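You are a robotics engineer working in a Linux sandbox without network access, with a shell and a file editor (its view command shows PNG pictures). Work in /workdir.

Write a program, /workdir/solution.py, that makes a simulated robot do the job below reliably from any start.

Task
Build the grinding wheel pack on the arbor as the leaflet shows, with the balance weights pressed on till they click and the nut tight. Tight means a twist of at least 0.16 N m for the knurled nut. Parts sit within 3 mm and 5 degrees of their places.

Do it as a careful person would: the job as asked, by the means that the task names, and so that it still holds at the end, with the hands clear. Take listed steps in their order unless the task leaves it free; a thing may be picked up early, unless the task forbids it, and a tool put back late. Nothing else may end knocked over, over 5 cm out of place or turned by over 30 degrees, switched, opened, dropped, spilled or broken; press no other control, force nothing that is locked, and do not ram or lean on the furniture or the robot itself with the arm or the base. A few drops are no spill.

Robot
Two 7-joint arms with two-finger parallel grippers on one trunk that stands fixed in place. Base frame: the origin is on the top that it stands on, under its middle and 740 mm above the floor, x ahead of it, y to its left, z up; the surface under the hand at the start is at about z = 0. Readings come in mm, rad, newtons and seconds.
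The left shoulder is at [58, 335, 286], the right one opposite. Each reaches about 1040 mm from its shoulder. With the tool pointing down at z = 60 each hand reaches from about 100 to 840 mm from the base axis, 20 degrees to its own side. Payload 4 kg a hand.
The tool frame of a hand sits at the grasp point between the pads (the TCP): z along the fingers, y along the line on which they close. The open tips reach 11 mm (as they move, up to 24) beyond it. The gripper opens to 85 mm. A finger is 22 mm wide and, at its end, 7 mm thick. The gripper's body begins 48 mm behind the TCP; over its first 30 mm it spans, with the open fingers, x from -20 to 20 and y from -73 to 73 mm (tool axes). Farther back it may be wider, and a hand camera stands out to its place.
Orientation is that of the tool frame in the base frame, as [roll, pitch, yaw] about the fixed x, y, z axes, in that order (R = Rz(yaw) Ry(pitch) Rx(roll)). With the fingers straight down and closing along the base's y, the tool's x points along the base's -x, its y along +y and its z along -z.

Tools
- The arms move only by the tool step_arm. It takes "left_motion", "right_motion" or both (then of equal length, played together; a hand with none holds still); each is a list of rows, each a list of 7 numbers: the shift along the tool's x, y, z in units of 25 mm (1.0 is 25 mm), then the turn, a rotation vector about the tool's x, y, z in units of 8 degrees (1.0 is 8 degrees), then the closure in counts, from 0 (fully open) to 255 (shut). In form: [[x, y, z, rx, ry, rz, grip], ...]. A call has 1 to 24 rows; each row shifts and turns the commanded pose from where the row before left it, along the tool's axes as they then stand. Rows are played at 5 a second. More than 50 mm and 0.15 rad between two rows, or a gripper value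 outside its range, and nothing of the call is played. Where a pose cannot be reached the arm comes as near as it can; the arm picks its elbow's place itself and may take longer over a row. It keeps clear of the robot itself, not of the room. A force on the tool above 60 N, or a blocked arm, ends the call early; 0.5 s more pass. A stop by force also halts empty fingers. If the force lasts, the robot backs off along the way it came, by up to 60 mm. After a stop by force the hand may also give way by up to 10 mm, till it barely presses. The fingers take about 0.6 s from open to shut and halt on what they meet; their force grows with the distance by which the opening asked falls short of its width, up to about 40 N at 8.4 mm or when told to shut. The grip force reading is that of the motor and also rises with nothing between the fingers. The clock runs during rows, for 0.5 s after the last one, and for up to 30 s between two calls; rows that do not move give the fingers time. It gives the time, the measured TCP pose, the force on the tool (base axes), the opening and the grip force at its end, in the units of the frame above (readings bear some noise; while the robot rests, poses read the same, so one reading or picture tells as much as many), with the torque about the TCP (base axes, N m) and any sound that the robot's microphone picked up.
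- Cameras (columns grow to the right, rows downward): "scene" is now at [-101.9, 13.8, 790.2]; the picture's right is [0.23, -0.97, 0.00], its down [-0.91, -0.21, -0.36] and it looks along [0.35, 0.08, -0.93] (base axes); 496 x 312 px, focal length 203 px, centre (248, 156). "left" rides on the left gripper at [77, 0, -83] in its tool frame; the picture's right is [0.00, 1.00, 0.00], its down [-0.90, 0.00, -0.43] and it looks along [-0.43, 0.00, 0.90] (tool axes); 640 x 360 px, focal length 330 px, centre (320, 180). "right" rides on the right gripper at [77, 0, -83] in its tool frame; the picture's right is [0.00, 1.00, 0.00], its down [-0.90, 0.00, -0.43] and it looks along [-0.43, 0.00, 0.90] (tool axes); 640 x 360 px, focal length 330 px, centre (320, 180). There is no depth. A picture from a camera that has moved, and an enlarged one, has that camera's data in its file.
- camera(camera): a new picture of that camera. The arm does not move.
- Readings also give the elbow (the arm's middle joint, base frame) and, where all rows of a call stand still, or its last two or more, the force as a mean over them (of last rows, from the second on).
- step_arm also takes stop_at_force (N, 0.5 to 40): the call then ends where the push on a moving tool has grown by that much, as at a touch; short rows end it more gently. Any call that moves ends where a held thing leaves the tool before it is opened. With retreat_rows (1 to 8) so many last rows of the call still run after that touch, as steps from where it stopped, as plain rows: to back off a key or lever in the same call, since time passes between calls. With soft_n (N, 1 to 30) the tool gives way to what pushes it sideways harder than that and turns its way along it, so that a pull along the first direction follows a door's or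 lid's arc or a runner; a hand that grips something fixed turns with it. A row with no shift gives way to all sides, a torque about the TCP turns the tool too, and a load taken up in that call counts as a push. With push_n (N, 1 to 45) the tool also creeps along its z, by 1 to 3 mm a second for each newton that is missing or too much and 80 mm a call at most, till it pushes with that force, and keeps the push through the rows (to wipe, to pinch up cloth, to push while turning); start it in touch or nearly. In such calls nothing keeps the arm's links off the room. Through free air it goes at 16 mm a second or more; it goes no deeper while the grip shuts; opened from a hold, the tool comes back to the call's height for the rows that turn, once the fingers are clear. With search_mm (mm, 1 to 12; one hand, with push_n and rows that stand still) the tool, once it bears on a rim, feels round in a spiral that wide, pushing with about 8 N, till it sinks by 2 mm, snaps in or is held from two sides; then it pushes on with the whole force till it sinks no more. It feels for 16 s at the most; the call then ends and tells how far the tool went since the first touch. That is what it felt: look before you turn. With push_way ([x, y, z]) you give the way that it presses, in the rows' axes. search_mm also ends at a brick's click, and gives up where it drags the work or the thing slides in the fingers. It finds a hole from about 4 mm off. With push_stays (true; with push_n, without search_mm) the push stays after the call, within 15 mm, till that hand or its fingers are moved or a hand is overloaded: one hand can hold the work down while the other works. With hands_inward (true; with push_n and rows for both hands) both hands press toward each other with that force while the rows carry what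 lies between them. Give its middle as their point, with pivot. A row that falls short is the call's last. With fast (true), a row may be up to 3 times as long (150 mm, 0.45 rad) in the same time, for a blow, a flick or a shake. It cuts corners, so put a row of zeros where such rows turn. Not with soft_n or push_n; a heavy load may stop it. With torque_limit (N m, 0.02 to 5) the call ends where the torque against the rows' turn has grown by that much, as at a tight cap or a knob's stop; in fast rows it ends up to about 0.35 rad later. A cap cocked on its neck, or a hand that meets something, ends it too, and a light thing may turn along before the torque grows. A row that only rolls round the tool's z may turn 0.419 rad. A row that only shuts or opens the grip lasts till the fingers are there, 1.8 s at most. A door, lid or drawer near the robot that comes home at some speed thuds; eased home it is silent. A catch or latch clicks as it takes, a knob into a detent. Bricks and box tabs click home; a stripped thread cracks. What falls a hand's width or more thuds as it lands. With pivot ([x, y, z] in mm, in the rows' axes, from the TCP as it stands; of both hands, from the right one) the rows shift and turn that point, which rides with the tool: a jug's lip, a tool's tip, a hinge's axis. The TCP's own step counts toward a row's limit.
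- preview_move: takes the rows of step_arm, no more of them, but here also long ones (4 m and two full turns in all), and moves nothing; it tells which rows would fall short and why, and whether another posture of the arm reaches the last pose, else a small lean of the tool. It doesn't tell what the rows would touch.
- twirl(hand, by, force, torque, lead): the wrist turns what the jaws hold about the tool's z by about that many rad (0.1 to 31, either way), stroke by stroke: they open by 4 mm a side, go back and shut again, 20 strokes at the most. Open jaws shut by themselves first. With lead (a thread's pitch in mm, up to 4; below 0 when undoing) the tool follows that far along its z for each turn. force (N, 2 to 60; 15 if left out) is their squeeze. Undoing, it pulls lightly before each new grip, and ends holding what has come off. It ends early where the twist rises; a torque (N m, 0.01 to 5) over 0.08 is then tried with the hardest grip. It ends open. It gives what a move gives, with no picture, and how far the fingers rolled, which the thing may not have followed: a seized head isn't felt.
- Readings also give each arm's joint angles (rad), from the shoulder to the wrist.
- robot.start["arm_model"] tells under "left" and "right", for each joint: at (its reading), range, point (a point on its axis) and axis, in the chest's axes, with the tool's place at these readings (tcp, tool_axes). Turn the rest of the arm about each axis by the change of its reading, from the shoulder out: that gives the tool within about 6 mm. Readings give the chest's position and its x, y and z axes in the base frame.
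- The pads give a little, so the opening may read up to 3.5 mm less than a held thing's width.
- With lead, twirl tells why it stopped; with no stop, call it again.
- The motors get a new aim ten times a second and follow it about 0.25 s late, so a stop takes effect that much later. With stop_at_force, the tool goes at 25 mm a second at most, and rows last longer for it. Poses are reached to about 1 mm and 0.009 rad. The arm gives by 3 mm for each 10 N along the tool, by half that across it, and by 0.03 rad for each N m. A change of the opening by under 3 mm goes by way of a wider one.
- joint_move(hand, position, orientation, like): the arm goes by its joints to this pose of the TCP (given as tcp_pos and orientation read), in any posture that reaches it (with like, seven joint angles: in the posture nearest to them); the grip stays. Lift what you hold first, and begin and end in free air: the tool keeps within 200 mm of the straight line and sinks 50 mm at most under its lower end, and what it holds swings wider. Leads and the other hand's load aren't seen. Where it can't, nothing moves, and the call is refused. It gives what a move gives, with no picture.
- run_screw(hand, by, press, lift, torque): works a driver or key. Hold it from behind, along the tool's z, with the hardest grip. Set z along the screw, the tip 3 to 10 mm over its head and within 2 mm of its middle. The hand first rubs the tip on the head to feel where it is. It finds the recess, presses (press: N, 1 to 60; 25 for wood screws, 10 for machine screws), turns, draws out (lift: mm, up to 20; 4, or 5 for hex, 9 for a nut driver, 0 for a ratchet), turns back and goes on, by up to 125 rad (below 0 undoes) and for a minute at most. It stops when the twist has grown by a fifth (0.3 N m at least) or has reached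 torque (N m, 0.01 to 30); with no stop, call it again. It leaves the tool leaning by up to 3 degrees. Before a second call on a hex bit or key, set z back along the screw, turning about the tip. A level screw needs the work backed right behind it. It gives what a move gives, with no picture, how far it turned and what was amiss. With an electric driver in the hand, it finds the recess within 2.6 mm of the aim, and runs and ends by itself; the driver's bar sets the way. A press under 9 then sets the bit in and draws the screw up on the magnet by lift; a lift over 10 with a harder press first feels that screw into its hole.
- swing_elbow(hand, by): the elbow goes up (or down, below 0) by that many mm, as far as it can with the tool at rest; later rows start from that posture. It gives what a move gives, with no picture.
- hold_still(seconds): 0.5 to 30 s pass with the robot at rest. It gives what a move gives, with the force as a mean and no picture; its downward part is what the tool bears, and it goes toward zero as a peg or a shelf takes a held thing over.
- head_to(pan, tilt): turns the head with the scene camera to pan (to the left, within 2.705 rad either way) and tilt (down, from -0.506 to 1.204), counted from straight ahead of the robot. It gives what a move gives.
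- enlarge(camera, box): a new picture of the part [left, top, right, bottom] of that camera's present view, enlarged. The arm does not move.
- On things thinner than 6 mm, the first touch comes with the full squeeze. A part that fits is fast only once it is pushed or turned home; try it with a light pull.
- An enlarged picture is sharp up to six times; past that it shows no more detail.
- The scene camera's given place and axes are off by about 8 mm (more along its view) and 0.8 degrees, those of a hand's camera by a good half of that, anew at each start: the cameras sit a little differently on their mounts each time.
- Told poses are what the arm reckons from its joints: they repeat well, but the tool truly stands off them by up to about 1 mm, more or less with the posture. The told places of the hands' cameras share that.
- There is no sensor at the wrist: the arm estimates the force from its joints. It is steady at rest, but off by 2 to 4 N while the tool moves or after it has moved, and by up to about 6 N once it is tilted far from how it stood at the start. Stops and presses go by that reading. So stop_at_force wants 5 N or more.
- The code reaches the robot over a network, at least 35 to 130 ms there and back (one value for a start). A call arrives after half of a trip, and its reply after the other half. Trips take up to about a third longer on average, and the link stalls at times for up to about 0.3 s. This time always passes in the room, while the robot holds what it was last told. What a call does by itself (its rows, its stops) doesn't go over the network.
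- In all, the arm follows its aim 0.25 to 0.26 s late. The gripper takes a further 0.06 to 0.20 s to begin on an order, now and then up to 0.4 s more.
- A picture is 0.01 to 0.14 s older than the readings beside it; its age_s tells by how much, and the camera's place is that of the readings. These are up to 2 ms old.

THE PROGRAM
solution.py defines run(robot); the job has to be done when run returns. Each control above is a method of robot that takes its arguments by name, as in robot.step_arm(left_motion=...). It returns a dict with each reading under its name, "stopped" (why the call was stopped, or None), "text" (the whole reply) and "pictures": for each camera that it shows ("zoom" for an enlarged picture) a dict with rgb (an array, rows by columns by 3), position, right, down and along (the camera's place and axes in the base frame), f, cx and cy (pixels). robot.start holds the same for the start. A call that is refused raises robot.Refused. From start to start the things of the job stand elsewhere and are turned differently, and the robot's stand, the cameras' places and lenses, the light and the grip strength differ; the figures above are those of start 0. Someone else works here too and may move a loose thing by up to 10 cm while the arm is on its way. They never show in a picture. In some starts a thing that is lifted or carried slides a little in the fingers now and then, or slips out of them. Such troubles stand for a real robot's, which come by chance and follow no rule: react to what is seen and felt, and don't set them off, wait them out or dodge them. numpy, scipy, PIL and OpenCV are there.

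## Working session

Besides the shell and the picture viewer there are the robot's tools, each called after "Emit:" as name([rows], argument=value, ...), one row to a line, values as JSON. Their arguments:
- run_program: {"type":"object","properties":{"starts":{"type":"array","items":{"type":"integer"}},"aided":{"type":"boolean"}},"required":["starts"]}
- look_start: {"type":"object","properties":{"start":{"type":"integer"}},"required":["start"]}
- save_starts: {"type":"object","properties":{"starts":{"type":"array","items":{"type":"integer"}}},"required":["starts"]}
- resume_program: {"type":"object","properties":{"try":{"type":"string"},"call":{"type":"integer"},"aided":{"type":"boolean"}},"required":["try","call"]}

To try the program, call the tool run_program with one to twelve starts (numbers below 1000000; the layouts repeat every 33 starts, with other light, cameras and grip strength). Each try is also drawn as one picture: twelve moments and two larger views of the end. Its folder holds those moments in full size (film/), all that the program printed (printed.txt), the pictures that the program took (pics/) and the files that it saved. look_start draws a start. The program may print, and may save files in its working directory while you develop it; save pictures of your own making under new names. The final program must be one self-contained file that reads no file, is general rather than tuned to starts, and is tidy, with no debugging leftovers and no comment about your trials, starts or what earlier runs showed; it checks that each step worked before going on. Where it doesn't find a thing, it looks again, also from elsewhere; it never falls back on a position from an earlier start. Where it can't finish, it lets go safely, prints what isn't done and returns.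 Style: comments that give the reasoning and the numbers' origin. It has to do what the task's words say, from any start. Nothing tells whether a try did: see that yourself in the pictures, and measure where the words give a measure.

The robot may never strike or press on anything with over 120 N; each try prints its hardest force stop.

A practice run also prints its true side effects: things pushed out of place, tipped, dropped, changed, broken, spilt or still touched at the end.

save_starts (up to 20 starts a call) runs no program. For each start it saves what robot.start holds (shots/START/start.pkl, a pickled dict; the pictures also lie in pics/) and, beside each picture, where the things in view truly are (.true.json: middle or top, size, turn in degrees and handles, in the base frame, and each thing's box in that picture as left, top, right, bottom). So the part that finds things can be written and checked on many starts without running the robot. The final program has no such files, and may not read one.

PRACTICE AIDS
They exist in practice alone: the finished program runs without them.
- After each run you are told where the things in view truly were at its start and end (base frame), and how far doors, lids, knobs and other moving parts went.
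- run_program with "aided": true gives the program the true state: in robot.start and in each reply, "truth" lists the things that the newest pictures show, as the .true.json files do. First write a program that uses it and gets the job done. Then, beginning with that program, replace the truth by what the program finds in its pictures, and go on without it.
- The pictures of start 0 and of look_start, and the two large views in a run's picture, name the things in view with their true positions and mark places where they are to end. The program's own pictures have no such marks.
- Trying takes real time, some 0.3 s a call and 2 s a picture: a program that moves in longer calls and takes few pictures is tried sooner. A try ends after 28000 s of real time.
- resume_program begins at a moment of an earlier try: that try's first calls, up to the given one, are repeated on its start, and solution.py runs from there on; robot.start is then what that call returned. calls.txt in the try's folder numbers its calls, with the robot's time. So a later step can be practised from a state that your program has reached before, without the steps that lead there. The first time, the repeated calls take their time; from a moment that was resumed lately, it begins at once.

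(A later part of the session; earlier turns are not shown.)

```bash
cd /workdir && cat dev/p3_see.py
```

```text
# ---------------------------------------------------------------------------------------
# Pictures
# ---------------------------------------------------------------------------------------

def lookup(image, pixels):
    """Image values at pixel places (..., 2); a pixel's middle lies at +0.5."""
    flat = (pixels.reshape(-1, 2) - 0.5).astype(np.float32)
    rows = np.resize(flat, (-(-len(flat) // 1024), 1024, 2))     # remap wants a plain 2-d map
    found = cv2.remap(image, rows, None, cv2.INTER_LINEAR, borderMode=cv2.BORDER_REPLICATE)
    return found.reshape(-1, *image.shape[2:])[:len(flat)].reshape(pixels.shape[:-1] + image.shape[2:])


def log_colour(rgb, damping=12):
    """In log colour, light and colour cast become offsets; the damping hides the grain in the dark."""
    return np.log(rgb + damping)


def edge_field(log, knee=0.025):
    """Edges as cosine and sine of their doubled direction.

    The strength saturates at a step of a few per cent, the knee: a faint outline then
    counts as much as a stark one.
    """
    smooth = cv2.GaussianBlur(log, (0, 0), 0.9)
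    dx, dy = cv2.Sobel(smooth, -1, 1, 0) / 8, cv2.Sobel(smooth, -1, 0, 1) / 8
    power = (dx * dx + dy * dy).sum(2) + knee ** 2
    return np.array([(dx * dx - dy * dy).sum(2), (2 * dx * dy).sum(2)]) / power


@dataclass
class View:
    """A picture with its camera; the columns of axes are right, down and along."""
    rgb: np.ndarray
    eye: np.ndarray
    axes: np.ndarray
    f: float
    centre: np.ndarray

    @classmethod
    def of(cls, picture, eye=None, axes=None):
        if eye is None:
            eye = np.array(picture["position"], float)
            axes = np.column_stack([picture["right"], picture["down"], picture["along"]])
        return cls(np.asarray(picture["rgb"], np.float32), eye, axes, picture["f"],
                   np.array([picture["cx"], picture["cy"]]))

    @property
    def size(self):
        return np.array(self.rgb.shape[1::-1])

    def project(self, points):
        seen = (points - self.eye) @ self.axes
        return self.centre + self.f * seen[..., :2] / np.maximum(seen[..., 2:], 1.0)

    def margin(self, pixels):
        """How far pixel places lie inside the picture's border."""
        return np.minimum(pixels, self.size - pixels).min(-1)

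    def slide(self, points, z):
        """Where the lines of sight through the points meet height z."""
        return self.eye + (points - self.eye) * (z - self.eye[2]) / (points[..., 2:] - self.eye[2])


class Plan:
    """Pictures from one viewpoint, redrawn as seen from above on a level plane."""

    def __init__(self, views, middle, half, z, step):
        self.view, self.step = views[0], step
        x, y = (np.arange(-h, h + step / 2, step) for h in np.broadcast_to(half, 2))
        self.points = np.stack(np.broadcast_arrays(middle[0] + x, middle[1] + y[:, None], z), -1)
        rgb = np.zeros(self.points.shape, np.float32)
        best = np.zeros(rgb.shape[:2])
        for view in views:
            pixels = view.project(self.points)
            margin = view.margin(pixels)
            better = margin > best
            if better.any():
                rgb[better] = lookup(view.rgb, pixels[better])
                best[better] = margin[better]
        self.seen = best > 0
        self.log = log_colour(rgb)
        self.cos, self.sin = edge_field(self.log) * self.seen

    def circles(self, radius):
        """For each place, how well edges follow a circle of this radius round it (0 to 1)."""
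        n = int(radius / self.step) + 2
        y, x = np.mgrid[-n:n + 1, -n:n + 1] * self.step
        ring = np.exp(-2 * ((np.hypot(x, y) - radius) / self.step) ** 2)
        ring, angle = ring / ring.sum(), 2 * np.arctan2(y, x)
        return (cv2.filter2D(self.cos, -1, ring * np.cos(angle))
                + cv2.filter2D(self.sin, -1, ring * np.sin(angle))).clip(0)

    def peaks(self, score, least, apart):
        """(score, place) of the local maxima, the best first."""
        tops = (score == ndimage.maximum_filter(score, int(2 * apart / self.step) | 1)) & (score > least)
        return sorted(zip(score[tops], self.points[tops]), key=lambda peak: -peak[0])

    def read(self, image, spots):
        """Values of a map of this plan at these places."""
        return lookup(image, (spots - self.points[0, 0])[..., :2] / self.step + 0.5)

    def ring(self, middle, inner, outer):
        """Log colours on a ring, in 24 directions at 3 radii."""
        spots = middle + level(HEADINGS)[:, None] * np.linspace(inner, outer, 3)[:, None]
        return self.read(self.log, spots).reshape(-1, 3)


def outline(pieces, eye, screens=()):
    """Points and tangents of those edges of (kind, offset) pieces that the eye sees."""
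    points, tangents = [], []
    for kind, offset in pieces:
        for radius, z in kind.edges:
            angles = np.linspace(0, 2 * np.pi, int(np.clip(4 * radius, 24, 72)), endpoint=False)
            points.append(offset + radius * level(angles) + z * UP)
            tangents.append(level(angles + np.pi / 2))
        x, y, _ = eye - offset
        for (_, radius, low, high), side in product(kind.solids, (-1, 1)):
            if np.hypot(x, y) > radius + 15:
                heights = np.arange(low + 1.5, high - 0.5, 1.5)[:, None]
                grazed = level(np.arctan2(y, x) + side * np.arccos(radius / np.hypot(x, y)))
                points.append(offset + radius * grazed + heights * UP)
                tangents.append(np.ones_like(heights) * UP)
    points, tangents = np.vstack(points), np.vstack(tangents)
    rays = eye - points
    flat, rise = rays[:, :2], np.where(abs(rays[:, 2]) < 1e-6, 1e-6, rays[:, 2])
    hidden, skin = np.zeros(len(points), bool), 0.2
    for kind, offset in [*pieces, *screens]:
        start = points - offset
        nearest = -(start[:, :2] * flat).sum(1) / (flat * flat).sum(1).clip(1e-6)
        for inner, outer, low, high in kind.solids:
            # The stretch of each ray that lies at the solid's height, and its radii there.
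            enter, leave = np.sort((np.array([[low + skin], [high - skin]]) - start[:, 2]) / rise, 0).clip(0, 1)
            radii = [np.linalg.norm(start[:, :2] + flat * t[:, None], axis=1)
                     for t in (nearest.clip(enter, leave), enter, leave)]
            hidden |= (leave > enter) & (radii[0] < outer - skin) & (np.maximum(*radii[1:]) > inner + skin)
    return points[~hidden], tangents[~hidden]


@dataclass
class Fit:
    at: np.ndarray
    axes: np.ndarray
    support: float      # share of the model's edges that the picture shows within a pixel
    length: float = 0.0     # of the model's edges in view, in no set unit

    @property
    def score(self):
        """Compares different models; the fewer edges one has, the more easily it fits by chance."""
        return self.support * self.length ** 0.25


def better_fit(*fits):
    return max(fits, key=lambda found: found.support)


def best_shift(log, pixels, normals, shares, reach, shrink):
    """The pixel shift that lays most model edges on like edges of the shrunken picture."""
    # Shrinking steepens the rims of shadows; the higher knee keeps them from passing for outlines.
    field = edge_field(cv2.resize(log, None, fx=1 / shrink, fy=1 / shrink, interpolation=cv2.INTER_AREA), 0.07)
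    n, (height, width) = int(reach / shrink) + 1, field.shape[1:]
    column, row = np.minimum(pixels // shrink, (width - 1, height - 1)).astype(int).T
    doubled, score = 2 * np.arctan2(normals[:, 1], normals[:, 0]), 0
    for plane, weights in zip(field, (np.cos(doubled), np.sin(doubled))):
        template = np.zeros(plane.shape, np.float32)
        np.add.at(template, (row, column), weights * shares)
        score = score + cv2.matchTemplate(np.pad(plane, n), template, cv2.TM_CCORR)
    return (np.array(np.unravel_index(score.argmax(), score.shape))[::-1] - n) * float(shrink)


def edge_offsets(log, pixels, normals, expected, width):
    """How far along its normal each model edge has an edge of the picture, and how surely."""
    steps = np.arange(-3 * width - 3, 3 * width + 3.1, 0.25)
    offsets = expected[:, None] + steps
    spots = pixels[:, None] + offsets[..., None] * normals[:, None]
    along = (normals[:, ::-1] * (1, -1))[:, None]
    profile = sum(lookup(log, spots + k * along) for k in (-2, -1, 0, 1, 2)) / 5
    slope = np.linalg.norm(ndimage.gaussian_filter1d(profile, 3.0, axis=1, order=1), axis=2) * 4
    crest = (slope > np.roll(slope, 1, 1)) & (slope >= np.roll(slope, -1, 1))
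    weight = crest * slope ** 2 / (slope ** 2 + 0.035 ** 2) * np.exp(-0.5 * (steps / width) ** 2)
    total = weight.sum(1) + 1e-9
    return (weight * offsets).sum(1) / total, total / (total + 0.15)


def fit(view, model, at, axes, give, reach):
    """Moves a model till its edges lie on the picture's.

    model(eye) gives edge points and tangents in the model's own frame; give is how far
    it may well be shifted and turned along its axes, reach how far to search across.
    """
    log, give, change = log_colour(view.rgb, 30), np.array(give, float), np.zeros(6)
    per_mm = view.f / np.linalg.norm(at + axes @ model((view.eye - at) @ axes)[0].mean(0) - view.eye)

    def pose(change):
        return at + axes @ (change * give)[:3], axes @ turn((change * give)[3:])

    def draw(change, points):
        origin, rot = pose(change)
        return view.project(origin + points @ rot.T)

    shrink = max(1, round(0.4 * per_mm))
    for stage, width in enumerate((2.0 * shrink, 1.5 * shrink, shrink, 0.7 * shrink + 0.3, 1.0, 0.8, 0.8)):
        origin, rot = pose(change)
        points, tangents = model((view.eye - origin) @ rot)
        inside = view.margin(draw(change, points)) > 3
        if inside.sum() < 20:
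            return Fit(at, axes, 0.0)
        points, tangents = points[inside], tangents[inside]
        pixels = draw(change, points)
        normals = unit(draw(change, points + 0.01 * tangents) - pixels)[:, ::-1] * (1, -1)
        slopes = np.stack([((draw(change + 1e-3 * e, points) - pixels) * normals).sum(1) / 1e-3
                           for e in np.eye(6)], 1)
        # Circles seen edge-on crowd into a line; points within 1.2 mm of each other share one vote.
        shares = 1 / cKDTree(pixels).query_ball_point(pixels, 1.2 * per_mm, return_length=True)
        expected = np.zeros(len(points))
        if stage == 0:
            expected = normals @ best_shift(log, pixels, normals, shares, reach * per_mm, shrink)
        offsets, sure = edge_offsets(log, pixels, normals, expected, width)
        # Neighbouring points share their errors, so each counts as if twice as unsure.
        weighted = slopes.T * sure / (2 * width) ** 2
        change = change + np.linalg.solve(weighted @ slopes + np.eye(6), weighted @ offsets - change)
    return Fit(*pose(change), np.average((sure > 0.6) & (abs(offsets) < 1.0), weights=shares), shares.sum())
```

```bash
cd /workdir && cat dev/p4_find.py
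```

```text
# ---------------------------------------------------------------------------------------
# Finding things
# ---------------------------------------------------------------------------------------

CAMERA_EYE = np.array([77.0, 0.0, -84.0])       # the hand camera's usual place on the tool
CAMERA_AXES = about(1, -25.45 * DEG) @ about(2, 90 * DEG)


def finger_outline(gap):
    """The fingers' outline as their own camera sees it, in the tool frame.

    A pad is 21.9 mm wide and 7.2 mm thick, with corners rounded by 5.3 mm.
    """
    half, corner, thick, tip = 10.94, 5.32, 7.23, 10.25
    points, tangents = [], []
    for side in (-1, 1):
        y, x0, z0 = side * gap / 2, half - corner, tip - corner
        rows = ([((x, y, tip), (1, 0, 0)) for x in np.linspace(-x0, x0, 12)]
                + [((-half, y, z), (0, 0, 1)) for z in np.linspace(z0 - 1, tip - 28, 20)]
                + [((-x0 - corner * np.sin(a), y, z0 + corner * np.cos(a)), (np.cos(a), 0, np.sin(a)))
                   for a in np.linspace(0.2, 1.4, 8)]
                + [((x0 + corner * 0.82, y + side * d, z0 + corner * 0.57), (0, 1, 0))
                   for d in np.linspace(1, thick - 1, 14)]
                + [((half, y + side * thick, z), (0, 0, 1)) for z in np.linspace(z0 - 1, tip - 11, 6)])
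        points += [row[0] for row in rows]
        tangents += [row[1] for row in rows]
    return np.array(points), np.array(tangents, float)


def fit_mount(picture, gap):
    """The camera's true place on the tool, from where the open fingers show in its picture."""
    points, tangents = finger_outline(gap)
    model = ((points - CAMERA_EYE) @ CAMERA_AXES, tangents @ CAMERA_AXES)
    view = View.of(picture, np.zeros(3), np.eye(3))
    # The data sheet's errors, 5 mm and 0.45 degrees, are larger along the view: try many depths.
    best = better_fit(*(fit(view, lambda eye: model, depth * UP, np.eye(3), [3, 3, 6] + [0.0045] * 3, 12.0)
                        for depth in np.arange(-21.0, 22.0, 3.0)))
    axes = CAMERA_AXES @ best.axes.T
    return Fit(CAMERA_EYE - axes @ best.at, axes, best.support)


def tint(log):
    """Log colours as brightness, green over red and blue over red."""
    return log @ np.array([[1 / 3, -1, -1], [1 / 3, 1, 0], [1 / 3, 0, 1]], np.float32)


def table_colour(view):
    """The table's log colour in this camera, from the stretch before the robot's trunk."""
    pixels = view.project(np.array(list(product(range(150, 460, 10), range(-250, 260, 10), [0]))))
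    return np.median(lookup(log_colour(view.rgb), pixels[view.margin(pixels) > 0]), axis=0)


def is_table(log, table):
    """Shade and sheen change the table's brightness much, its hue little."""
    return (abs(tint(log - table) - (-0.1, 0, 0)) < (0.65, 0.07, 0.14)).all(-1)


def find_plate(plan, table):
    """The arbor's foot and the heading of a long side of its plate (either one)."""
    small = tint(cv2.resize(plan.log, None, fx=0.25, fy=0.25, interpolation=cv2.INTER_AREA) - table)
    bare = cv2.resize(is_table(plan.log, table).astype(np.float32), small.shape[1::-1], interpolation=cv2.INTER_AREA)
    y, x = np.mgrid[-24:25, -24:25] * 4 * plan.step
    inside, outside = np.hypot(x, y) < 46, abs(np.hypot(x, y) - 84) < 10
    # Coarsely: a dark grey patch with table all round it.
    dark = ((abs(small[..., 0] + 1.0) < 0.8) & (small[..., 2] > 0.15)).astype(np.float32)
    patch = cv2.filter2D(dark, -1, inside / inside.sum()) * cv2.filter2D(bare, -1, outside / outside.sum())
    tops = np.argwhere((patch == ndimage.maximum_filter(patch, 25)) & (patch > 0.15))
    tops = sorted(tops, key=lambda top: -patch[tuple(top)])[:4]
    # Finely: the plate's straight edges and its four screws, at any turn.
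    screws = plan.circles(SCREW.radius)
    along = np.linspace(-0.42, 0.42, 16)[:, None]
    sides = np.array([(side / 2 * np.eye(3)[i] + along * np.eye(3)[1 - i]) * PLATE
                      for i in (0, 1) for side in (-1, 1)])
    shifts = np.array(list(product(np.arange(-16, 17, 1.5), np.arange(-16, 17, 1.5), [0])))
    best = (0.0, None, None)
    for (row, column), heading in product(tops, np.arange(0, 180, 3) * DEG):
        middles = plan.points[4 * row, 4 * column] + shifts
        rot = about(2, heading).T
        spots = middles[:, None, None] + sides @ rot
        across = np.cos(2 * heading) * plan.read(plan.cos, spots) + np.sin(2 * heading) * plan.read(plan.sin, spots)
        score = (across.mean(2) @ [1, 1, -1, -1] / 4 + plan.read(screws, middles[:, None] + SCREWS @ rot).mean(1)) / 2
        best = max(best, (score.max(), middles[score.argmax()], heading), key=lambda entry: entry[0])
    if best[0] < 0.45:
        return None
    return plan.view.slide(best[1], PLATE[2]) * (1, 1, 0), best[2]


def find_leaflet(view, table, arbor):
    """The leaflet's x, y and heading: white paper with the dark "from above" panel on it."""
    def on_face(us, ss):
        """u runs to the reader's right from the middle, s up the face, which leans by 30 degrees."""
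        return np.array([(-LEAFLET[1] / 2 + s / 2, -u, 4 + s * 0.866) for u, s in product(us, ss)])

    spread = np.linspace(-195, 195, 14)
    groups = (on_face([118, 185], [22, 47, 72]), on_face([95, 202], [20, 47, 75]),      # panel, beside it
              on_face(spread[:10], [9]), on_face([-200, 200], [40, 90]),                # foot and sides
              np.array([(-LEAFLET[1] / 2 - 12, u, 0) for u in spread]),                 # table before it
              on_face([50], [229]), on_face([-151], [141]), on_face([150], [141]))      # wheels, flange
    colours = tint(cv2.GaussianBlur(log_colour(view.rgb), (0, 0), 0.8) - table)

    def score(places):
        rot = np.swapaxes(about(2, places[:, 2]), 1, 2)
        panel, beside, foot, sides, before, green, pink, blue = (
            lookup(colours, view.project((places * (1, 1, 0))[:, None] + group @ rot)) for group in groups)
        paper = np.concatenate([beside, foot, sides], 1)
        white = np.minimum(paper[..., 0] + 0.1, paper[..., 2] * 1.5).clip(-0.3, 0.35).mean(1)
        hues = (green[:, 0, 1] - pink[:, 0, 1]).clip(0, 0.4) + (blue[:, 0, 2] - 0.3).clip(0, 0.4)
        return (3 * white - panel[..., 0].clip(-0.7, 0.3).mean(1) + 0.5 * hues
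                - 3 * abs(before[..., 2]).clip(0, 0.3).mean(1))

    # It stands within sight of the arbor and faces it, more or less.
    grid = np.mgrid[-420:421:12, -420:421:12, -36:37:6].reshape(3, -1).T * (1, 1, DEG)
    grid = grid[abs(np.hypot(grid[:, 0], grid[:, 1]) - 310) < 110]
    grid += np.column_stack([np.full((len(grid), 2), arbor[:2]), np.arctan2(grid[:, 1], grid[:, 0])])
    best = grid[score(grid).argmax()]
    grid = best + np.mgrid[-15:16:2.5, -15:16:2.5, -8:9].reshape(3, -1).T * (1, 1, DEG)
    scores = score(grid)
    return tuple(grid[scores > scores.max() - 0.05].mean(0)) if scores.max() > 1.0 else None


def by_colour(shape, face):
    """The kind of a part of that shape whose face has this tint against the table, or None."""
    bright, green, blue = face
    if shape is GREEN:      # the wheels and the balance flange are of one size
        rules = ((BLUE, blue > 0.55 and blue - green > 0.25), (GREEN, green > 0.22),
                 (PINK, green < -0.14), (CREAM, bright > 0.1 and blue > -0.15))
        return next((kind for kind, holds in rules if holds), None)
    grey = abs(green - 0.08) < 0.17 and -0.15 < blue < 0.8      # a glare is clipped and loses its hue
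    holds = {BACK: grey and bright < -0.3, SPACER: grey and bright > -0.45, NUT: grey, WEIGHT: blue < -0.15}
    return shape if holds[shape] else None


def find_parts(plan, table):
    """The parts that stand upright on the table in this plan."""
    found = []
    for shape, outer, bore, least in ((GREEN, 28.7, 8.8, 0.45), (BACK, 21.7, 8.8, 0.5), (SPACER, 17.7, 8.8, 0.6),
                                      (NUT, 15.7, 6.8, 0.6), (WEIGHT, 5.8, 3.0, 0.45)):
        # The top face is nearer to the camera than the plan's plane, so it looks larger.
        scale = (plan.view.eye[2] - plan.points[0, 0, 2]) / (plan.view.eye[2] - shape.height)
        outer, bore = outer * scale, bore * scale
        for score, place in plan.peaks(np.sqrt(plan.circles(outer) * plan.circles(bore)), least, outer):
            round_it = plan.ring(place, outer + 8, outer + 16)
            bare = is_table(round_it, table)
            if bare.mean() < 0.4:
                continue
            ground = np.median(round_it[bare], axis=0)
            rim = bore + (outer - bore) * np.array([0.65, 0.85] if shape is GREEN else [0.3, 0.8])
            face, hole = (tint(np.median(plan.ring(place, *radii), axis=0) - ground) for radii in (rim, (0, bore / 2)))
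            kind = by_colour(shape, face)
            if kind is None or (kind is WEIGHT and hole[0] > -0.4):
                continue
            # A wheel's label passes for a small ring too; the nut's deep bore is darker than a ring's.
            score += 0.2 if shape is GREEN else 0.1 * np.clip(-hole[0] - 0.7, -1, 1) if kind is NUT else 0
            found.append((score, Thing(kind, plan.view.slide(place, kind.height) * (1, 1, 0))))
    parts = []
    for _, thing in sorted(found, key=lambda entry: -entry[0]):
        if not any(thing.overlaps(other, 8) for other in parts):
            parts.append(thing)
    return parts


def odd_patches(plan, table, hulls):
    """(area, place) of each patch that is neither table nor one of the known hulls."""
    odd = cv2.morphologyEx((plan.seen & ~is_table(plan.log, table)).astype(np.uint8), cv2.MORPH_CLOSE, np.ones((3, 3)))
    corner = plan.points[0, 0]
    for hull in hulls:
        shape = cv2.convexHull(((plan.view.slide(hull, corner[2]) - corner)[:, :2] / plan.step).astype(np.int32))
        cv2.fillConvexPoly(odd, shape, 0)
        cv2.polylines(odd, [shape], True, 0, 8)
    _, _, stats, middles = cv2.connectedComponentsWithStats(cv2.morphologyEx(odd, cv2.MORPH_OPEN, np.ones((4, 4))))
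    return [(area * plan.step ** 2, corner + np.append(middle * plan.step, 0))
            for area, middle in zip(stats[1:, cv2.CC_STAT_AREA], middles[1:])]


def fit_thing(view, thing, give, reach):
    """The part as fitted, and the fit; give counts along and about the base axes, through its middle."""
    pieces, foot = thing.pieces(), thing.at - thing.middle

    def model(eye):
        points, tangents = outline(pieces, (eye - foot) @ thing.axes)
        return foot + points @ thing.axes.T, tangents @ thing.axes.T

    found = fit(view, model, thing.middle, np.eye(3), give, reach)
    return replace(thing, at=found.at + found.axes @ foot, axes=found.axes @ thing.axes), found


def find_pins(view, flange):
    """The heading, in the balance flange's own axes, at which its pins show best."""
    own = replace(view, eye=(view.eye - flange.at) @ flange.axes, axes=flange.axes.T @ view.axes)
    plan, angles = Plan([own], (0, 0), 30, BLUE.height + PIN.height, 0.25), np.arange(360) * DEG
    ends = plan.read(sum(plan.circles(radius) for radius, _ in PIN.edges), PIN_CIRCLE * level(angles))
    return angles[ends.reshape(3, 120).sum(0).argmax()]


def settle(thing):
    """A part in its plainest form: the right way up if either will do, and square if nearly so."""
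    if thing.either_way and thing.axes[2, 2] < 0:
        thing = thing.flipped()
    lean, heading = thing.lean, heading_of(thing.axes[:, 2])
    # One that leans on the lowest neighbour, a 9 mm ring, rises by twice this much across its width.
    if 2 * thing.kind.radius * np.sin(lean) < 4.5:
        lean, heading = np.pi * (lean > np.pi / 2), 0.0
    plain = thing.laid(np.zeros(3), lean, heading)
    plain.spin = thing.spin_in(plain.axes)
    plain.at += thing.middle - plain.middle
    return plain


def has_colour(view, thing, table):
    """Whether the part has the colour of its kind; the steel parts differ in shape alone."""
    middle = view.project(thing.middle)
    border = cv2.convexHull(view.project(thing.hull).astype(np.float32))[:, 0]
    rings = middle + (border - middle) * np.linspace(0.35, 0.95, 9)[:, None, None]
    colours = tint(lookup(log_colour(view.rgb), rings) - table)
    if thing.kind is WEIGHT:    # a glare bleaches its face, but not its chamfers and its side
        return np.mean(colours[..., 2] < -0.25) > 0.15
    # An enlarged picture has its own exposure, so brightness gets the benefit of the doubt.
    face = np.median(colours[5:], axis=(0, 1)) + (0.5, 0, 0)
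    return thing.kind.radius <= BACK.radius or by_colour(GREEN, face) is thing.kind


def find_pose(view, guess, reach):
    """The part as it rests near the guess, and its fit; one that has fallen may lie any way."""
    kind, spot = guess.kind, np.append(guess.middle[:2], guess.floor)
    give = [reach, reach, 3, 0.15, 0.15, 0.15]
    # Its distance comes from its size alone, which is good to some 0.15 mm on the radius.
    leeway = 4 + 0.15 * np.linalg.norm(guess.middle - view.eye) / kind.radius

    def best(things, give, reach):
        """The best fit that isn't sunk in the table."""
        return max((fit_thing(view, thing, give, reach) for thing in things),
                   key=lambda entry: (entry[0].floor > -leeway, entry[1].score))

    # The flange's pins would multiply the poses to try, so its body is fitted first.
    body = replace(guess, kind=replace(kind, pins=False))
    thing, found = best([body], give, reach)
    if found.support < 0.75:
        leans = (25, 55, 90) if kind.radius > kind.height else (90,)
        poses = [(0, 0), (180, 0), *product(leans, range(0, 360, 20))]
        thing, found = best([body, *(body.laid(spot, *np.radians(pose)) for pose in poses)], give, reach)
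    thing.kind = kind
    if kind.two_way:
        tries = [thing if thing.axes[:, 2] @ guess.axes[:, 2] > 0 else thing.flipped()]
    else:
        tries = [replace(end, spin=find_pins(view, end)) if kind.pins else end for end in (thing, thing.flipped())]
    # A long search treats the shape as flat, so a short one from its result has to follow.
    thing, found = best(tries, [2, 2, 3, 0.05, 0.05, 0.1], 1.0)
    # Within the leeway, it is taken to rest on the table or on what the guess rested on.
    thing = settle(thing)
    shift = min((view.slide(thing.middle, thing.middle[2] - thing.floor + z) - thing.middle for z in (0.0, spot[2])),
                key=np.linalg.norm)
    if np.linalg.norm(shift) < leeway:
        thing.at += shift
    return thing, found
```

```bash
cd /workdir && cat dev/p5_plan.py dev/p6_hand.py
```

```text
# ---------------------------------------------------------------------------------------
# Planning
# ---------------------------------------------------------------------------------------

SWIVELS = np.array([0, -20, 20, -40, 40, -60, 60]) * DEG
PARK = np.array([0.0, 0.05, 0.0, 0.95, 0.0, 1.85, 0.0])    # folded, the hand 580 mm over the table
SPAN = (262.0, 722.0)   # the elbow allows 243 to 735 mm from shoulder to wrist
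SPARE_GAP = 14.0        # the fingers open this much wider than a part to go round it
# Tilts of the grasp and what they cost.  At 35 degrees the palm passes the shaft and the
# camera looks straight down the bore; twirl needs the fingers along the nut's axis.
DISC_TILTS = {35 * DEG: 0.0, 45 * DEG: 0.8, 25 * DEG: 0.8, 0.0: 1.5, 55 * DEG: 2.5}
TILTS = {WEIGHT: {35 * DEG: 0.0, 25 * DEG: 0.3, 45 * DEG: 1.0, 0.0: 2.0}, NUT: {0.0: 0.0}}


@dataclass
class Load:
    """A part in the fingers: its foot and its axes in the tool frame."""
    thing: Thing
    at: np.ndarray
    axes: np.ndarray
    gap: float
    rest: float = None      # if it can't go to its seat in this grasp: the lean to set it down at
    spare: float = SPARE_GAP
    attempts: int = 0       # to seat it

    @classmethod
    def planned(cls, thing, tilt):
        """The grasp at this tilt from its axis, with the pads' lowest corner at the kind's grip_z."""
        gap = 2 * thing.kind.radius
        tip, axes = tip_reach(gap), tool_axes(0.0, tilt).T
        up, corner = axes[:, 2], np.array([-11.0, 0.0, tip])
        # Only the low corner of a leaning pad reaches a flat part, so the part's axis goes there.
        through = np.array([-5.7 * min(1.0, tilt / (25 * DEG)), 0.0, tip - 5.3])
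        return cls(thing, through + up * ((corner - through) @ up - thing.kind.grip_z), axes, gap)

    @classmethod
    def turning(cls, thing, tilt, lean, rest):
        """A grasp that takes the part up at one lean and lays it down at another, both in quarter turns."""
        kind, axes, hull = thing.kind, tool_axes(0.0, tilt), rims(thing.pieces())
        # The middle of the pads' front edge goes 8 mm past the middle of the widest stretch,
        # unless a corner would then come within 1 mm of the table in either pose.  That leaves
        # too little of a weight to hold, so a weight is let fall for the last 3 mm.
        edge = np.mean(kind.solids[-1][2:]) * UP + 8 * axes[:, 2]
        for angle, clear in ((lean, 1.0), (rest, -3.0 if kind is WEIGHT else 1.0)):
            down = -UP @ about(1, angle)
            edge -= down * max(0.0, edge @ down + 11 * abs(axes[:, 0] @ down) + clear - (hull @ down).max())
        return cls(thing, tip_reach(2 * kind.radius) * UP - edge @ axes, axes.T, 2 * kind.radius, rest)

    @classmethod
    def by_ends(cls, thing, side, aside, past):
        """A lying part between its ends; the pads' front edge goes past its axis, aside of their middle."""
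        height = thing.kind.height
        axes = np.array([[0, side, 0], [0, 0, side], [1, 0, 0]], float)
        return cls(thing, np.array([aside, -side * height / 2, tip_reach(height) - past]), axes, height, 90 * DEG)

    opening = property(lambda self: self.gap + self.spare)

    def poses(self, feet, frames):
        """TCP places and tool axes that give the part these feet and axes."""
        axes = frames @ self.axes.T
        return feet - axes @ self.at, axes

    def upright(self, feet, headings):
        return self.poses(feet, about(2, headings))

    def picks(self, headings):
        """TCP places and tool axes round the part as it lies, and how far its floor has raised them."""
        thing, half = self.thing, self.opening / 2 + 7
        tcp, axes = self.poses(thing.at, thing.axes @ about(2, headings))
        lowest = tcp[..., 2] + axes[..., 2, 2] * tip_reach(self.gap) - abs(axes[..., 2, :2]) @ (11, half)
        raised = np.maximum(thing.floor + 0.8 - lowest, 0)
        return tcp + raised[..., None] * UP, axes, raised

    def balls(self):
        kind = self.thing.kind
        middle = self.at + self.axes[:, 2] * kind.height / 2
        return np.vstack([finger_balls(self.gap), [*middle, np.hypot(kind.radius, kind.height / 2)]])


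def onward_grasps(thing):
    """(load, cost) for the grasps that take a part to its seat or turn it toward standing."""
    if thing.lean < 50 * DEG:
        return [(Load.planned(thing, tilt), cost) for tilt, cost in TILTS.get(thing.kind, DISC_TILTS).items()]
    # A part is turned by a quarter at a time, the hand going from 55 degrees on one side of the
    # plumb line to 35 on the other; more would put the camera on the table.
    if thing.lean > 130 * DEG:
        turns = [(145, 180, 90), (-125, 180, -90)]
    else:
        turns = [(55, 90, 0), (-35, -90, 0)] + [(145, 90, 180), (-125, -90, 180)] * thing.either_way
    return [(Load.turning(thing, *np.radians(angles)), 0.0) for angles in turns]


def shifting_grasps(thing):
    """(load, cost) for the grasps that only take a part out of a tight spot, as it lies."""
    lean = round(thing.lean / (90 * DEG)) * 90
    tilts = [tilt for tilt in range(-180, 180, 15) if abs(abs(tilt) - lean) < 50]
    loads = [Load.turning(thing, *np.radians([tilt, *np.copysign([lean, lean], tilt)])) for tilt in tilts]
    if lean == 90:
        loads += [Load.by_ends(thing, *how) for how in product((-1, 1), (-7, -2, 6), (4, -2.5))]
    return [(replace(load, spare=8.0), 0.0) for load in loads]


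@dataclass
class Options:
    """For each heading of a job at one place: its cost and the posture to begin it in."""
    headings: np.ndarray
    cost: np.ndarray
    joints: np.ndarray

    def best(self):
        i = self.cost.argmin()
        return self.headings[i], self.joints[i]


def rate(room, hand, headings, tcps, axes, gap):
    """Rates going through tool places (step, heading, 3) with these axes (heading, 3, 3)."""
    arm, options = hand.arm, Options(headings, np.full(len(axes), np.inf), np.zeros((len(axes), 7)))
    near = room.hand_clearance(tcps, axes, finger_balls(gap)).min(0)
    span = arm.span(tcps, axes)
    spare = np.minimum(span - SPAN[0], SPAN[1] - span).min(0)
    fits = (near > 1.5) & (spare > 0)
    for tcp, rot in hand.refused:
        fits &= (np.linalg.norm(tcps - tcp, axis=-1).min(0) > 60) | ((axes * rot).sum((1, 2)) < 2.9)
    if not fits.any():
        return options
    postures = arm.inverse(tcps[:, fits, None], axes[fits, None], SWIVELS)  # branch, step, heading, swivel
    slack = arm.slack(postures).min(1)
    links = room.arm_clearance(postures[0]).min(0)
    smooth = abs(np.diff(postures, axis=1)).max((1, -1)) < 1.2
    first = postures[:, 0]
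    # Each margin costs the more the thinner it is; plain postures near the present one are cheap.
    cost = (0.4 / (slack.clip(0) + 0.05) + 30 / (links.clip(0) + 10) + abs(SWIVELS)
            + abs(first) @ [0.1, 0, 0.25, 0, 0.25, 0, 0.15] + 0.2 * abs(first - hand.joints).max(-1))
    cost = np.where((slack > 0.12) & (links > 0) & smooth, cost, np.inf)
    cost, first = (np.moveaxis(a, 1, 0).reshape(fits.sum(), -1, *a.shape[3:]) for a in (cost, first))
    options.cost[fits] = cost.min(1) + 30 / (near[fits] + 2) + 20 / (spare[fits] + 10)
    options.joints[fits] = first[np.arange(len(first)), cost.argmin(1)]
    return options


def route(room, start, goal, extra):
    """Postures that lead from start to goal by straight joint moves, or None."""
    # The way need not keep more room than its ends have.
    arm, ends = room.arm, np.array([start, goal])
    margin = min(15.0, room.clearance(ends, extra).min() - 3)
    lowest = min(120.0, arm.forward(ends)[2][:, 2].min() - 15)
    folded = min(250.0, arm.span(*arm.forward(ends)[2:]).min() - 1)

    def free(a, b, samples):
        line = a[..., None, :] + (b - a)[..., None, :] * np.linspace(0, 1, samples)[:, None]
        _, _, tcp, axes = arm.forward(line)
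        return ((room.clearance(line, extra) > margin) & (tcp[..., 2] > lowest) & (arm.span(tcp, axes) > folded)).all(-1)

    def surely_free(path):
        return all(free(a, b, int(abs(b - a).max() / 0.02) + 3) for a, b in zip(path, path[1:]))

    def length(*path):
        """How far the hand and the elbow travel; sampled, since straight joint moves swing out."""
        line = np.concatenate([np.linspace(a, b, 6) for a, b in zip(path, path[1:])])
        elbow, _, tcp, _ = arm.forward(line)
        steps = [np.linalg.norm(np.diff(p, axis=0), axis=-1).sum(0) for p in (tcp, elbow, line)]
        return steps[0] + 0.3 * steps[1] + 60 * steps[2]

    if surely_free(ends):
        return [goal]
    # Detours: postures strewn round the straight move and toward the parked one, ever wider.
    random = np.random.default_rng(0)
    for spread in (0.12, 0.25, 0.5):
        share, rise = random.random((2, 300, 1))
        vias = start + (goal - start) * (1.4 * share - 0.2).clip(0, 1)
        vias[:, 1::2] += ((PARK * arm.sign - vias) * rise * 2 * spread)[:, 1::2]
        vias = (vias + random.normal(0, spread, vias.shape)).clip(arm.low + 0.1, arm.high - 0.1)
        vias = vias[room.clearance(vias, extra) > 25]
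        starts, goals = np.broadcast_to(start, vias.shape), np.broadcast_to(goal, vias.shape)
        out, back = free(starts, vias, 14), free(vias, goals, 14)
        paths = [[start, via, goal] for via in vias[out & back]]
        if not paths and out.any() and back.any():
            a, b = random.choice(vias[out], 150), random.choice(vias[back], 150)
            paths = [[start, p, q, goal] for p, q, ok in zip(a, b, free(a, b, 14)) if ok]
        for path in sorted(paths, key=lambda path: length(*path))[:20]:
            if surely_free(path):
                return path[1:]
    return None


def legs(arm, start, goal):
    """Splits a straight joint move so that joint_move has no cause to take another way."""
    line = np.linspace(start, goal, 11)
    tcp = arm.forward(line)[2]
    bulge = np.linalg.norm(tcp - np.linspace(tcp[0], tcp[-1], 11), axis=1).max()
    if bulge < 100 and tcp[:, 2].min() > min(tcp[0, 2], tcp[-1, 2]) - 25 and abs(goal - start).max() < 2:
        return [goal]
    return legs(arm, start, line[5]) + legs(arm, line[5], goal)


# ---------------------------------------------------------------------------------------
# A hand with its arm and camera
# ---------------------------------------------------------------------------------------

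class Slipped(Trouble):
    """The part has left the fingers somewhere over the spot."""

    def __init__(self, kind, spot):
        super().__init__(f"the {kind.name} slipped out of the fingers")
        self.kind, self.spot = kind, spot


class Declined(Trouble):
    """The robot would not carry out a call."""


class Link:
    """Passes calls to the robot and keeps its latest readings."""

    def __init__(self, robot):
        self.robot, self.state = robot, robot.start
        self.clicks = 0         # counted over all calls, as a catch may take a moment after the push

    def __call__(self, tool, **arguments):
        try:
            reply = getattr(self.robot, tool)(**arguments)
        except self.robot.Refused as refusal:
            raise Declined(f"{tool} was refused: {refusal}") from None
        self.clicks += "snap" in str(reply.get("heard"))
        if "left_tcp_pos" in reply:
            self.state = reply
        return reply

    def picture(self, camera):
        return self("camera", camera=camera)["pictures"][camera]

    def enlarged(self, camera, wide, low, high):
        """The picture of at least the pixel box low to high of that camera's wide view."""
        size = wide.size * np.clip(((high - low) / wide.size).max(), 1 / 6, 1)
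        corner = ((low + high - size) / 2).clip(0, wide.size - size)
        box = [float(v) for v in (*corner, *(corner + size))]
        return self("enlarge", camera=camera, box=box)["pictures"]["zoom"]


class Hand:
    def __init__(self, link, side):
        self.link, self.side = link, side
        self.arm = Arm(link.state["arm_model"][side], link.state["chest position"])
        self.home = PARK * self.arm.sign
        self.other = None
        self.lens = link.state["pictures"][side]
        self.mount = fit_mount(self.lens, self.gap)
        self.counts = 0
        self.load = None
        self.refused = []       # tool poses that the arm could not take

    tcp = property(lambda self: np.array(self.link.state[self.side + "_tcp_pos"], float))
    joints = property(lambda self: np.array(self.link.state[self.side + "_joint angles"], float))
    gap = property(lambda self: float(self.link.state[self.side + "_finger_gap"]))

    @property
    def axes(self):
        return Rotation.from_euler("xyz", self.link.state[self.side + "_orientation"]).as_matrix()

    @property
    def foot(self):
        """Where the foot of the held part is."""
        return self.tcp + self.axes @ self.load.at

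    @property
    def parked(self):
        return np.linalg.norm(self.tcp - self.arm.forward(self.home)[2]) < 20

    def act(self, tool, **arguments):
        start, reply = self.tcp, self.link(tool, **arguments)
        # The pads give by up to 3.5 mm; a smaller opening than that means empty fingers.
        if self.load and self.gap < self.load.gap - 5:
            kind, self.load = self.load.thing.kind, None
            raise Slipped(kind, (start + self.tcp) / 2 * (1, 1, 0))
        return reply

    def rows(self, rows, **options):
        rows = [[*(float(v) for v in row), self.counts] for row in rows]
        return self.act("step_arm", **{self.side + "_motion": rows}, **options)

    def rest(self, count=3, **options):
        return self.rows(np.zeros((count, 6)), **options)

    def move(self, tcp, axes=None, step=20.0, **options):
        """Goes in a straight line, step mm to a row; tells whether it met something."""
        start, shift = self.axes, tcp - self.tcp
        spin = np.zeros(3) if axes is None else Rotation.from_matrix(start.T @ axes).as_rotvec()
        n = int(max(np.linalg.norm(shift) / step, np.linalg.norm(spin) / 0.1)) + 1
        rows = [[*(shift / n @ start @ turn(spin * i / n) / 25), *(spin / n / (8 * DEG))] for i in range(n)]
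        for i in range(0, n, 24):
            if self.rows(rows[i:i + 24], **options)["stopped"]:
                return True
        return False

    def go(self, tcp, axes=None, step=20.0):
        """A move through free air, which has to arrive."""
        met = self.move(tcp, axes, step)
        if not met and np.linalg.norm(self.tcp - tcp) > 2.5:
            met = self.move(tcp, axes, step)    # after a press the rows start from an aim that lay off
        if met or np.linalg.norm(self.tcp - tcp) > 5:
            self.refused.append((tcp, self.axes if axes is None else axes))
            raise Trouble(f"the {self.side} hand did not get where it was sent")

    def open_to(self, gap):
        self.counts = int(np.clip(round(255 * (1 - gap / 85)), 0, 255))
        self.rest(1)

    def twirl(self, by, torque, **options):
        """Turns what stands between the fingers; tells whether the twist rose to that torque."""
        reply = self.act("twirl", hand=self.side, by=float(by), torque=torque, **options)
        self.counts = int(255 * (1 - self.gap / 85))
        return "torque" in str(reply["stopped"])

    def travel(self, room, goal):
        balls = self.load.balls() if self.load else finger_balls(self.gap)
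        path = route(room, self.joints, goal, balls)
        if path is None:
            # Either end may be at fault: the next attempt shuns this goal and starts with more room.
            self.refused.append(self.arm.forward(goal)[2:])
            places = self.tcp + 30 * np.vstack([UP, UP + level(HEADINGS)])
            self.move(places[room.hand_clearance(places, self.axes, balls).argmax()])
            raise Trouble(f"the {self.side} arm has no free way")
        self.follow(path)

    def follow(self, path):
        for via in path:
            for joints in legs(self.arm, self.joints, via):
                self.swing(joints)

    def swing(self, joints, halvings=3):
        """One joint move.  Near a straight wrist the robot finds its way only over short ones."""
        _, _, tcp, axes = self.arm.forward(joints)
        try:
            reply = self.act("joint_move", hand=self.side, position=tcp.tolist(), like=joints.tolist(),
                             orientation=Rotation.from_matrix(axes).as_euler("xyz").tolist())
        except Declined:
            if halvings == 0:
                self.refused.append((tcp, axes))
                raise
            self.swing((self.joints + joints) / 2, halvings - 1)
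            self.swing(joints, halvings - 1)
            return
        if reply["stopped"]:
            raise Trouble(f"the {self.side} arm was stopped: {reply['stopped']}")

    @property
    def camera_pose(self):
        """From the TCP and the measured mount: the told place is off by several mm."""
        return self.tcp + self.axes @ self.mount.at, self.axes @ self.mount.axes

    def view(self, points=None, border=6.0):
        """A picture, enlarged round the points with a border of so many mm if they are given."""
        eye, axes = self.camera_pose
        if points is None:
            return View.of(self.link.picture(self.side), eye, axes)
        wide = View.of(self.lens, eye, axes)
        points = points.reshape(-1, 3)
        pixels = wide.project(points)
        extra = border * wide.f / np.linalg.norm(points - eye, axis=1).min()
        return View.of(self.link.enlarged(self.side, wide, pixels.min(0) - extra, pixels.max(0) + extra), eye, axes)

    def view_of(self, thing, reach):
        """A picture of all the space that a part may fill, however it lies."""
        size = np.hypot(thing.kind.radius, thing.kind.height / 2)
        return self.view(thing.middle + size * np.vstack([level(HEADINGS), UP, -UP]), reach + 2)

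    def measure(self, pieces, at, axes, give, reach, screens=()):
        """Fits pieces that are expected at this pose, in a picture enlarged round them."""
        def model(eye):
            return outline(pieces, eye, screens)

        view = self.view(at + model((self.camera_pose[0] - at) @ axes)[0] @ axes.T, reach + 2)
        found = fit(view, model, at, axes, give, reach)
        if reach > 8:   # a long search treats the shape as flat, so a short one from its result follows
            found = better_fit(found, fit(view, model, found.at * (1, 1, 0) + at * UP, axes, give, 4.0))
        return found
```

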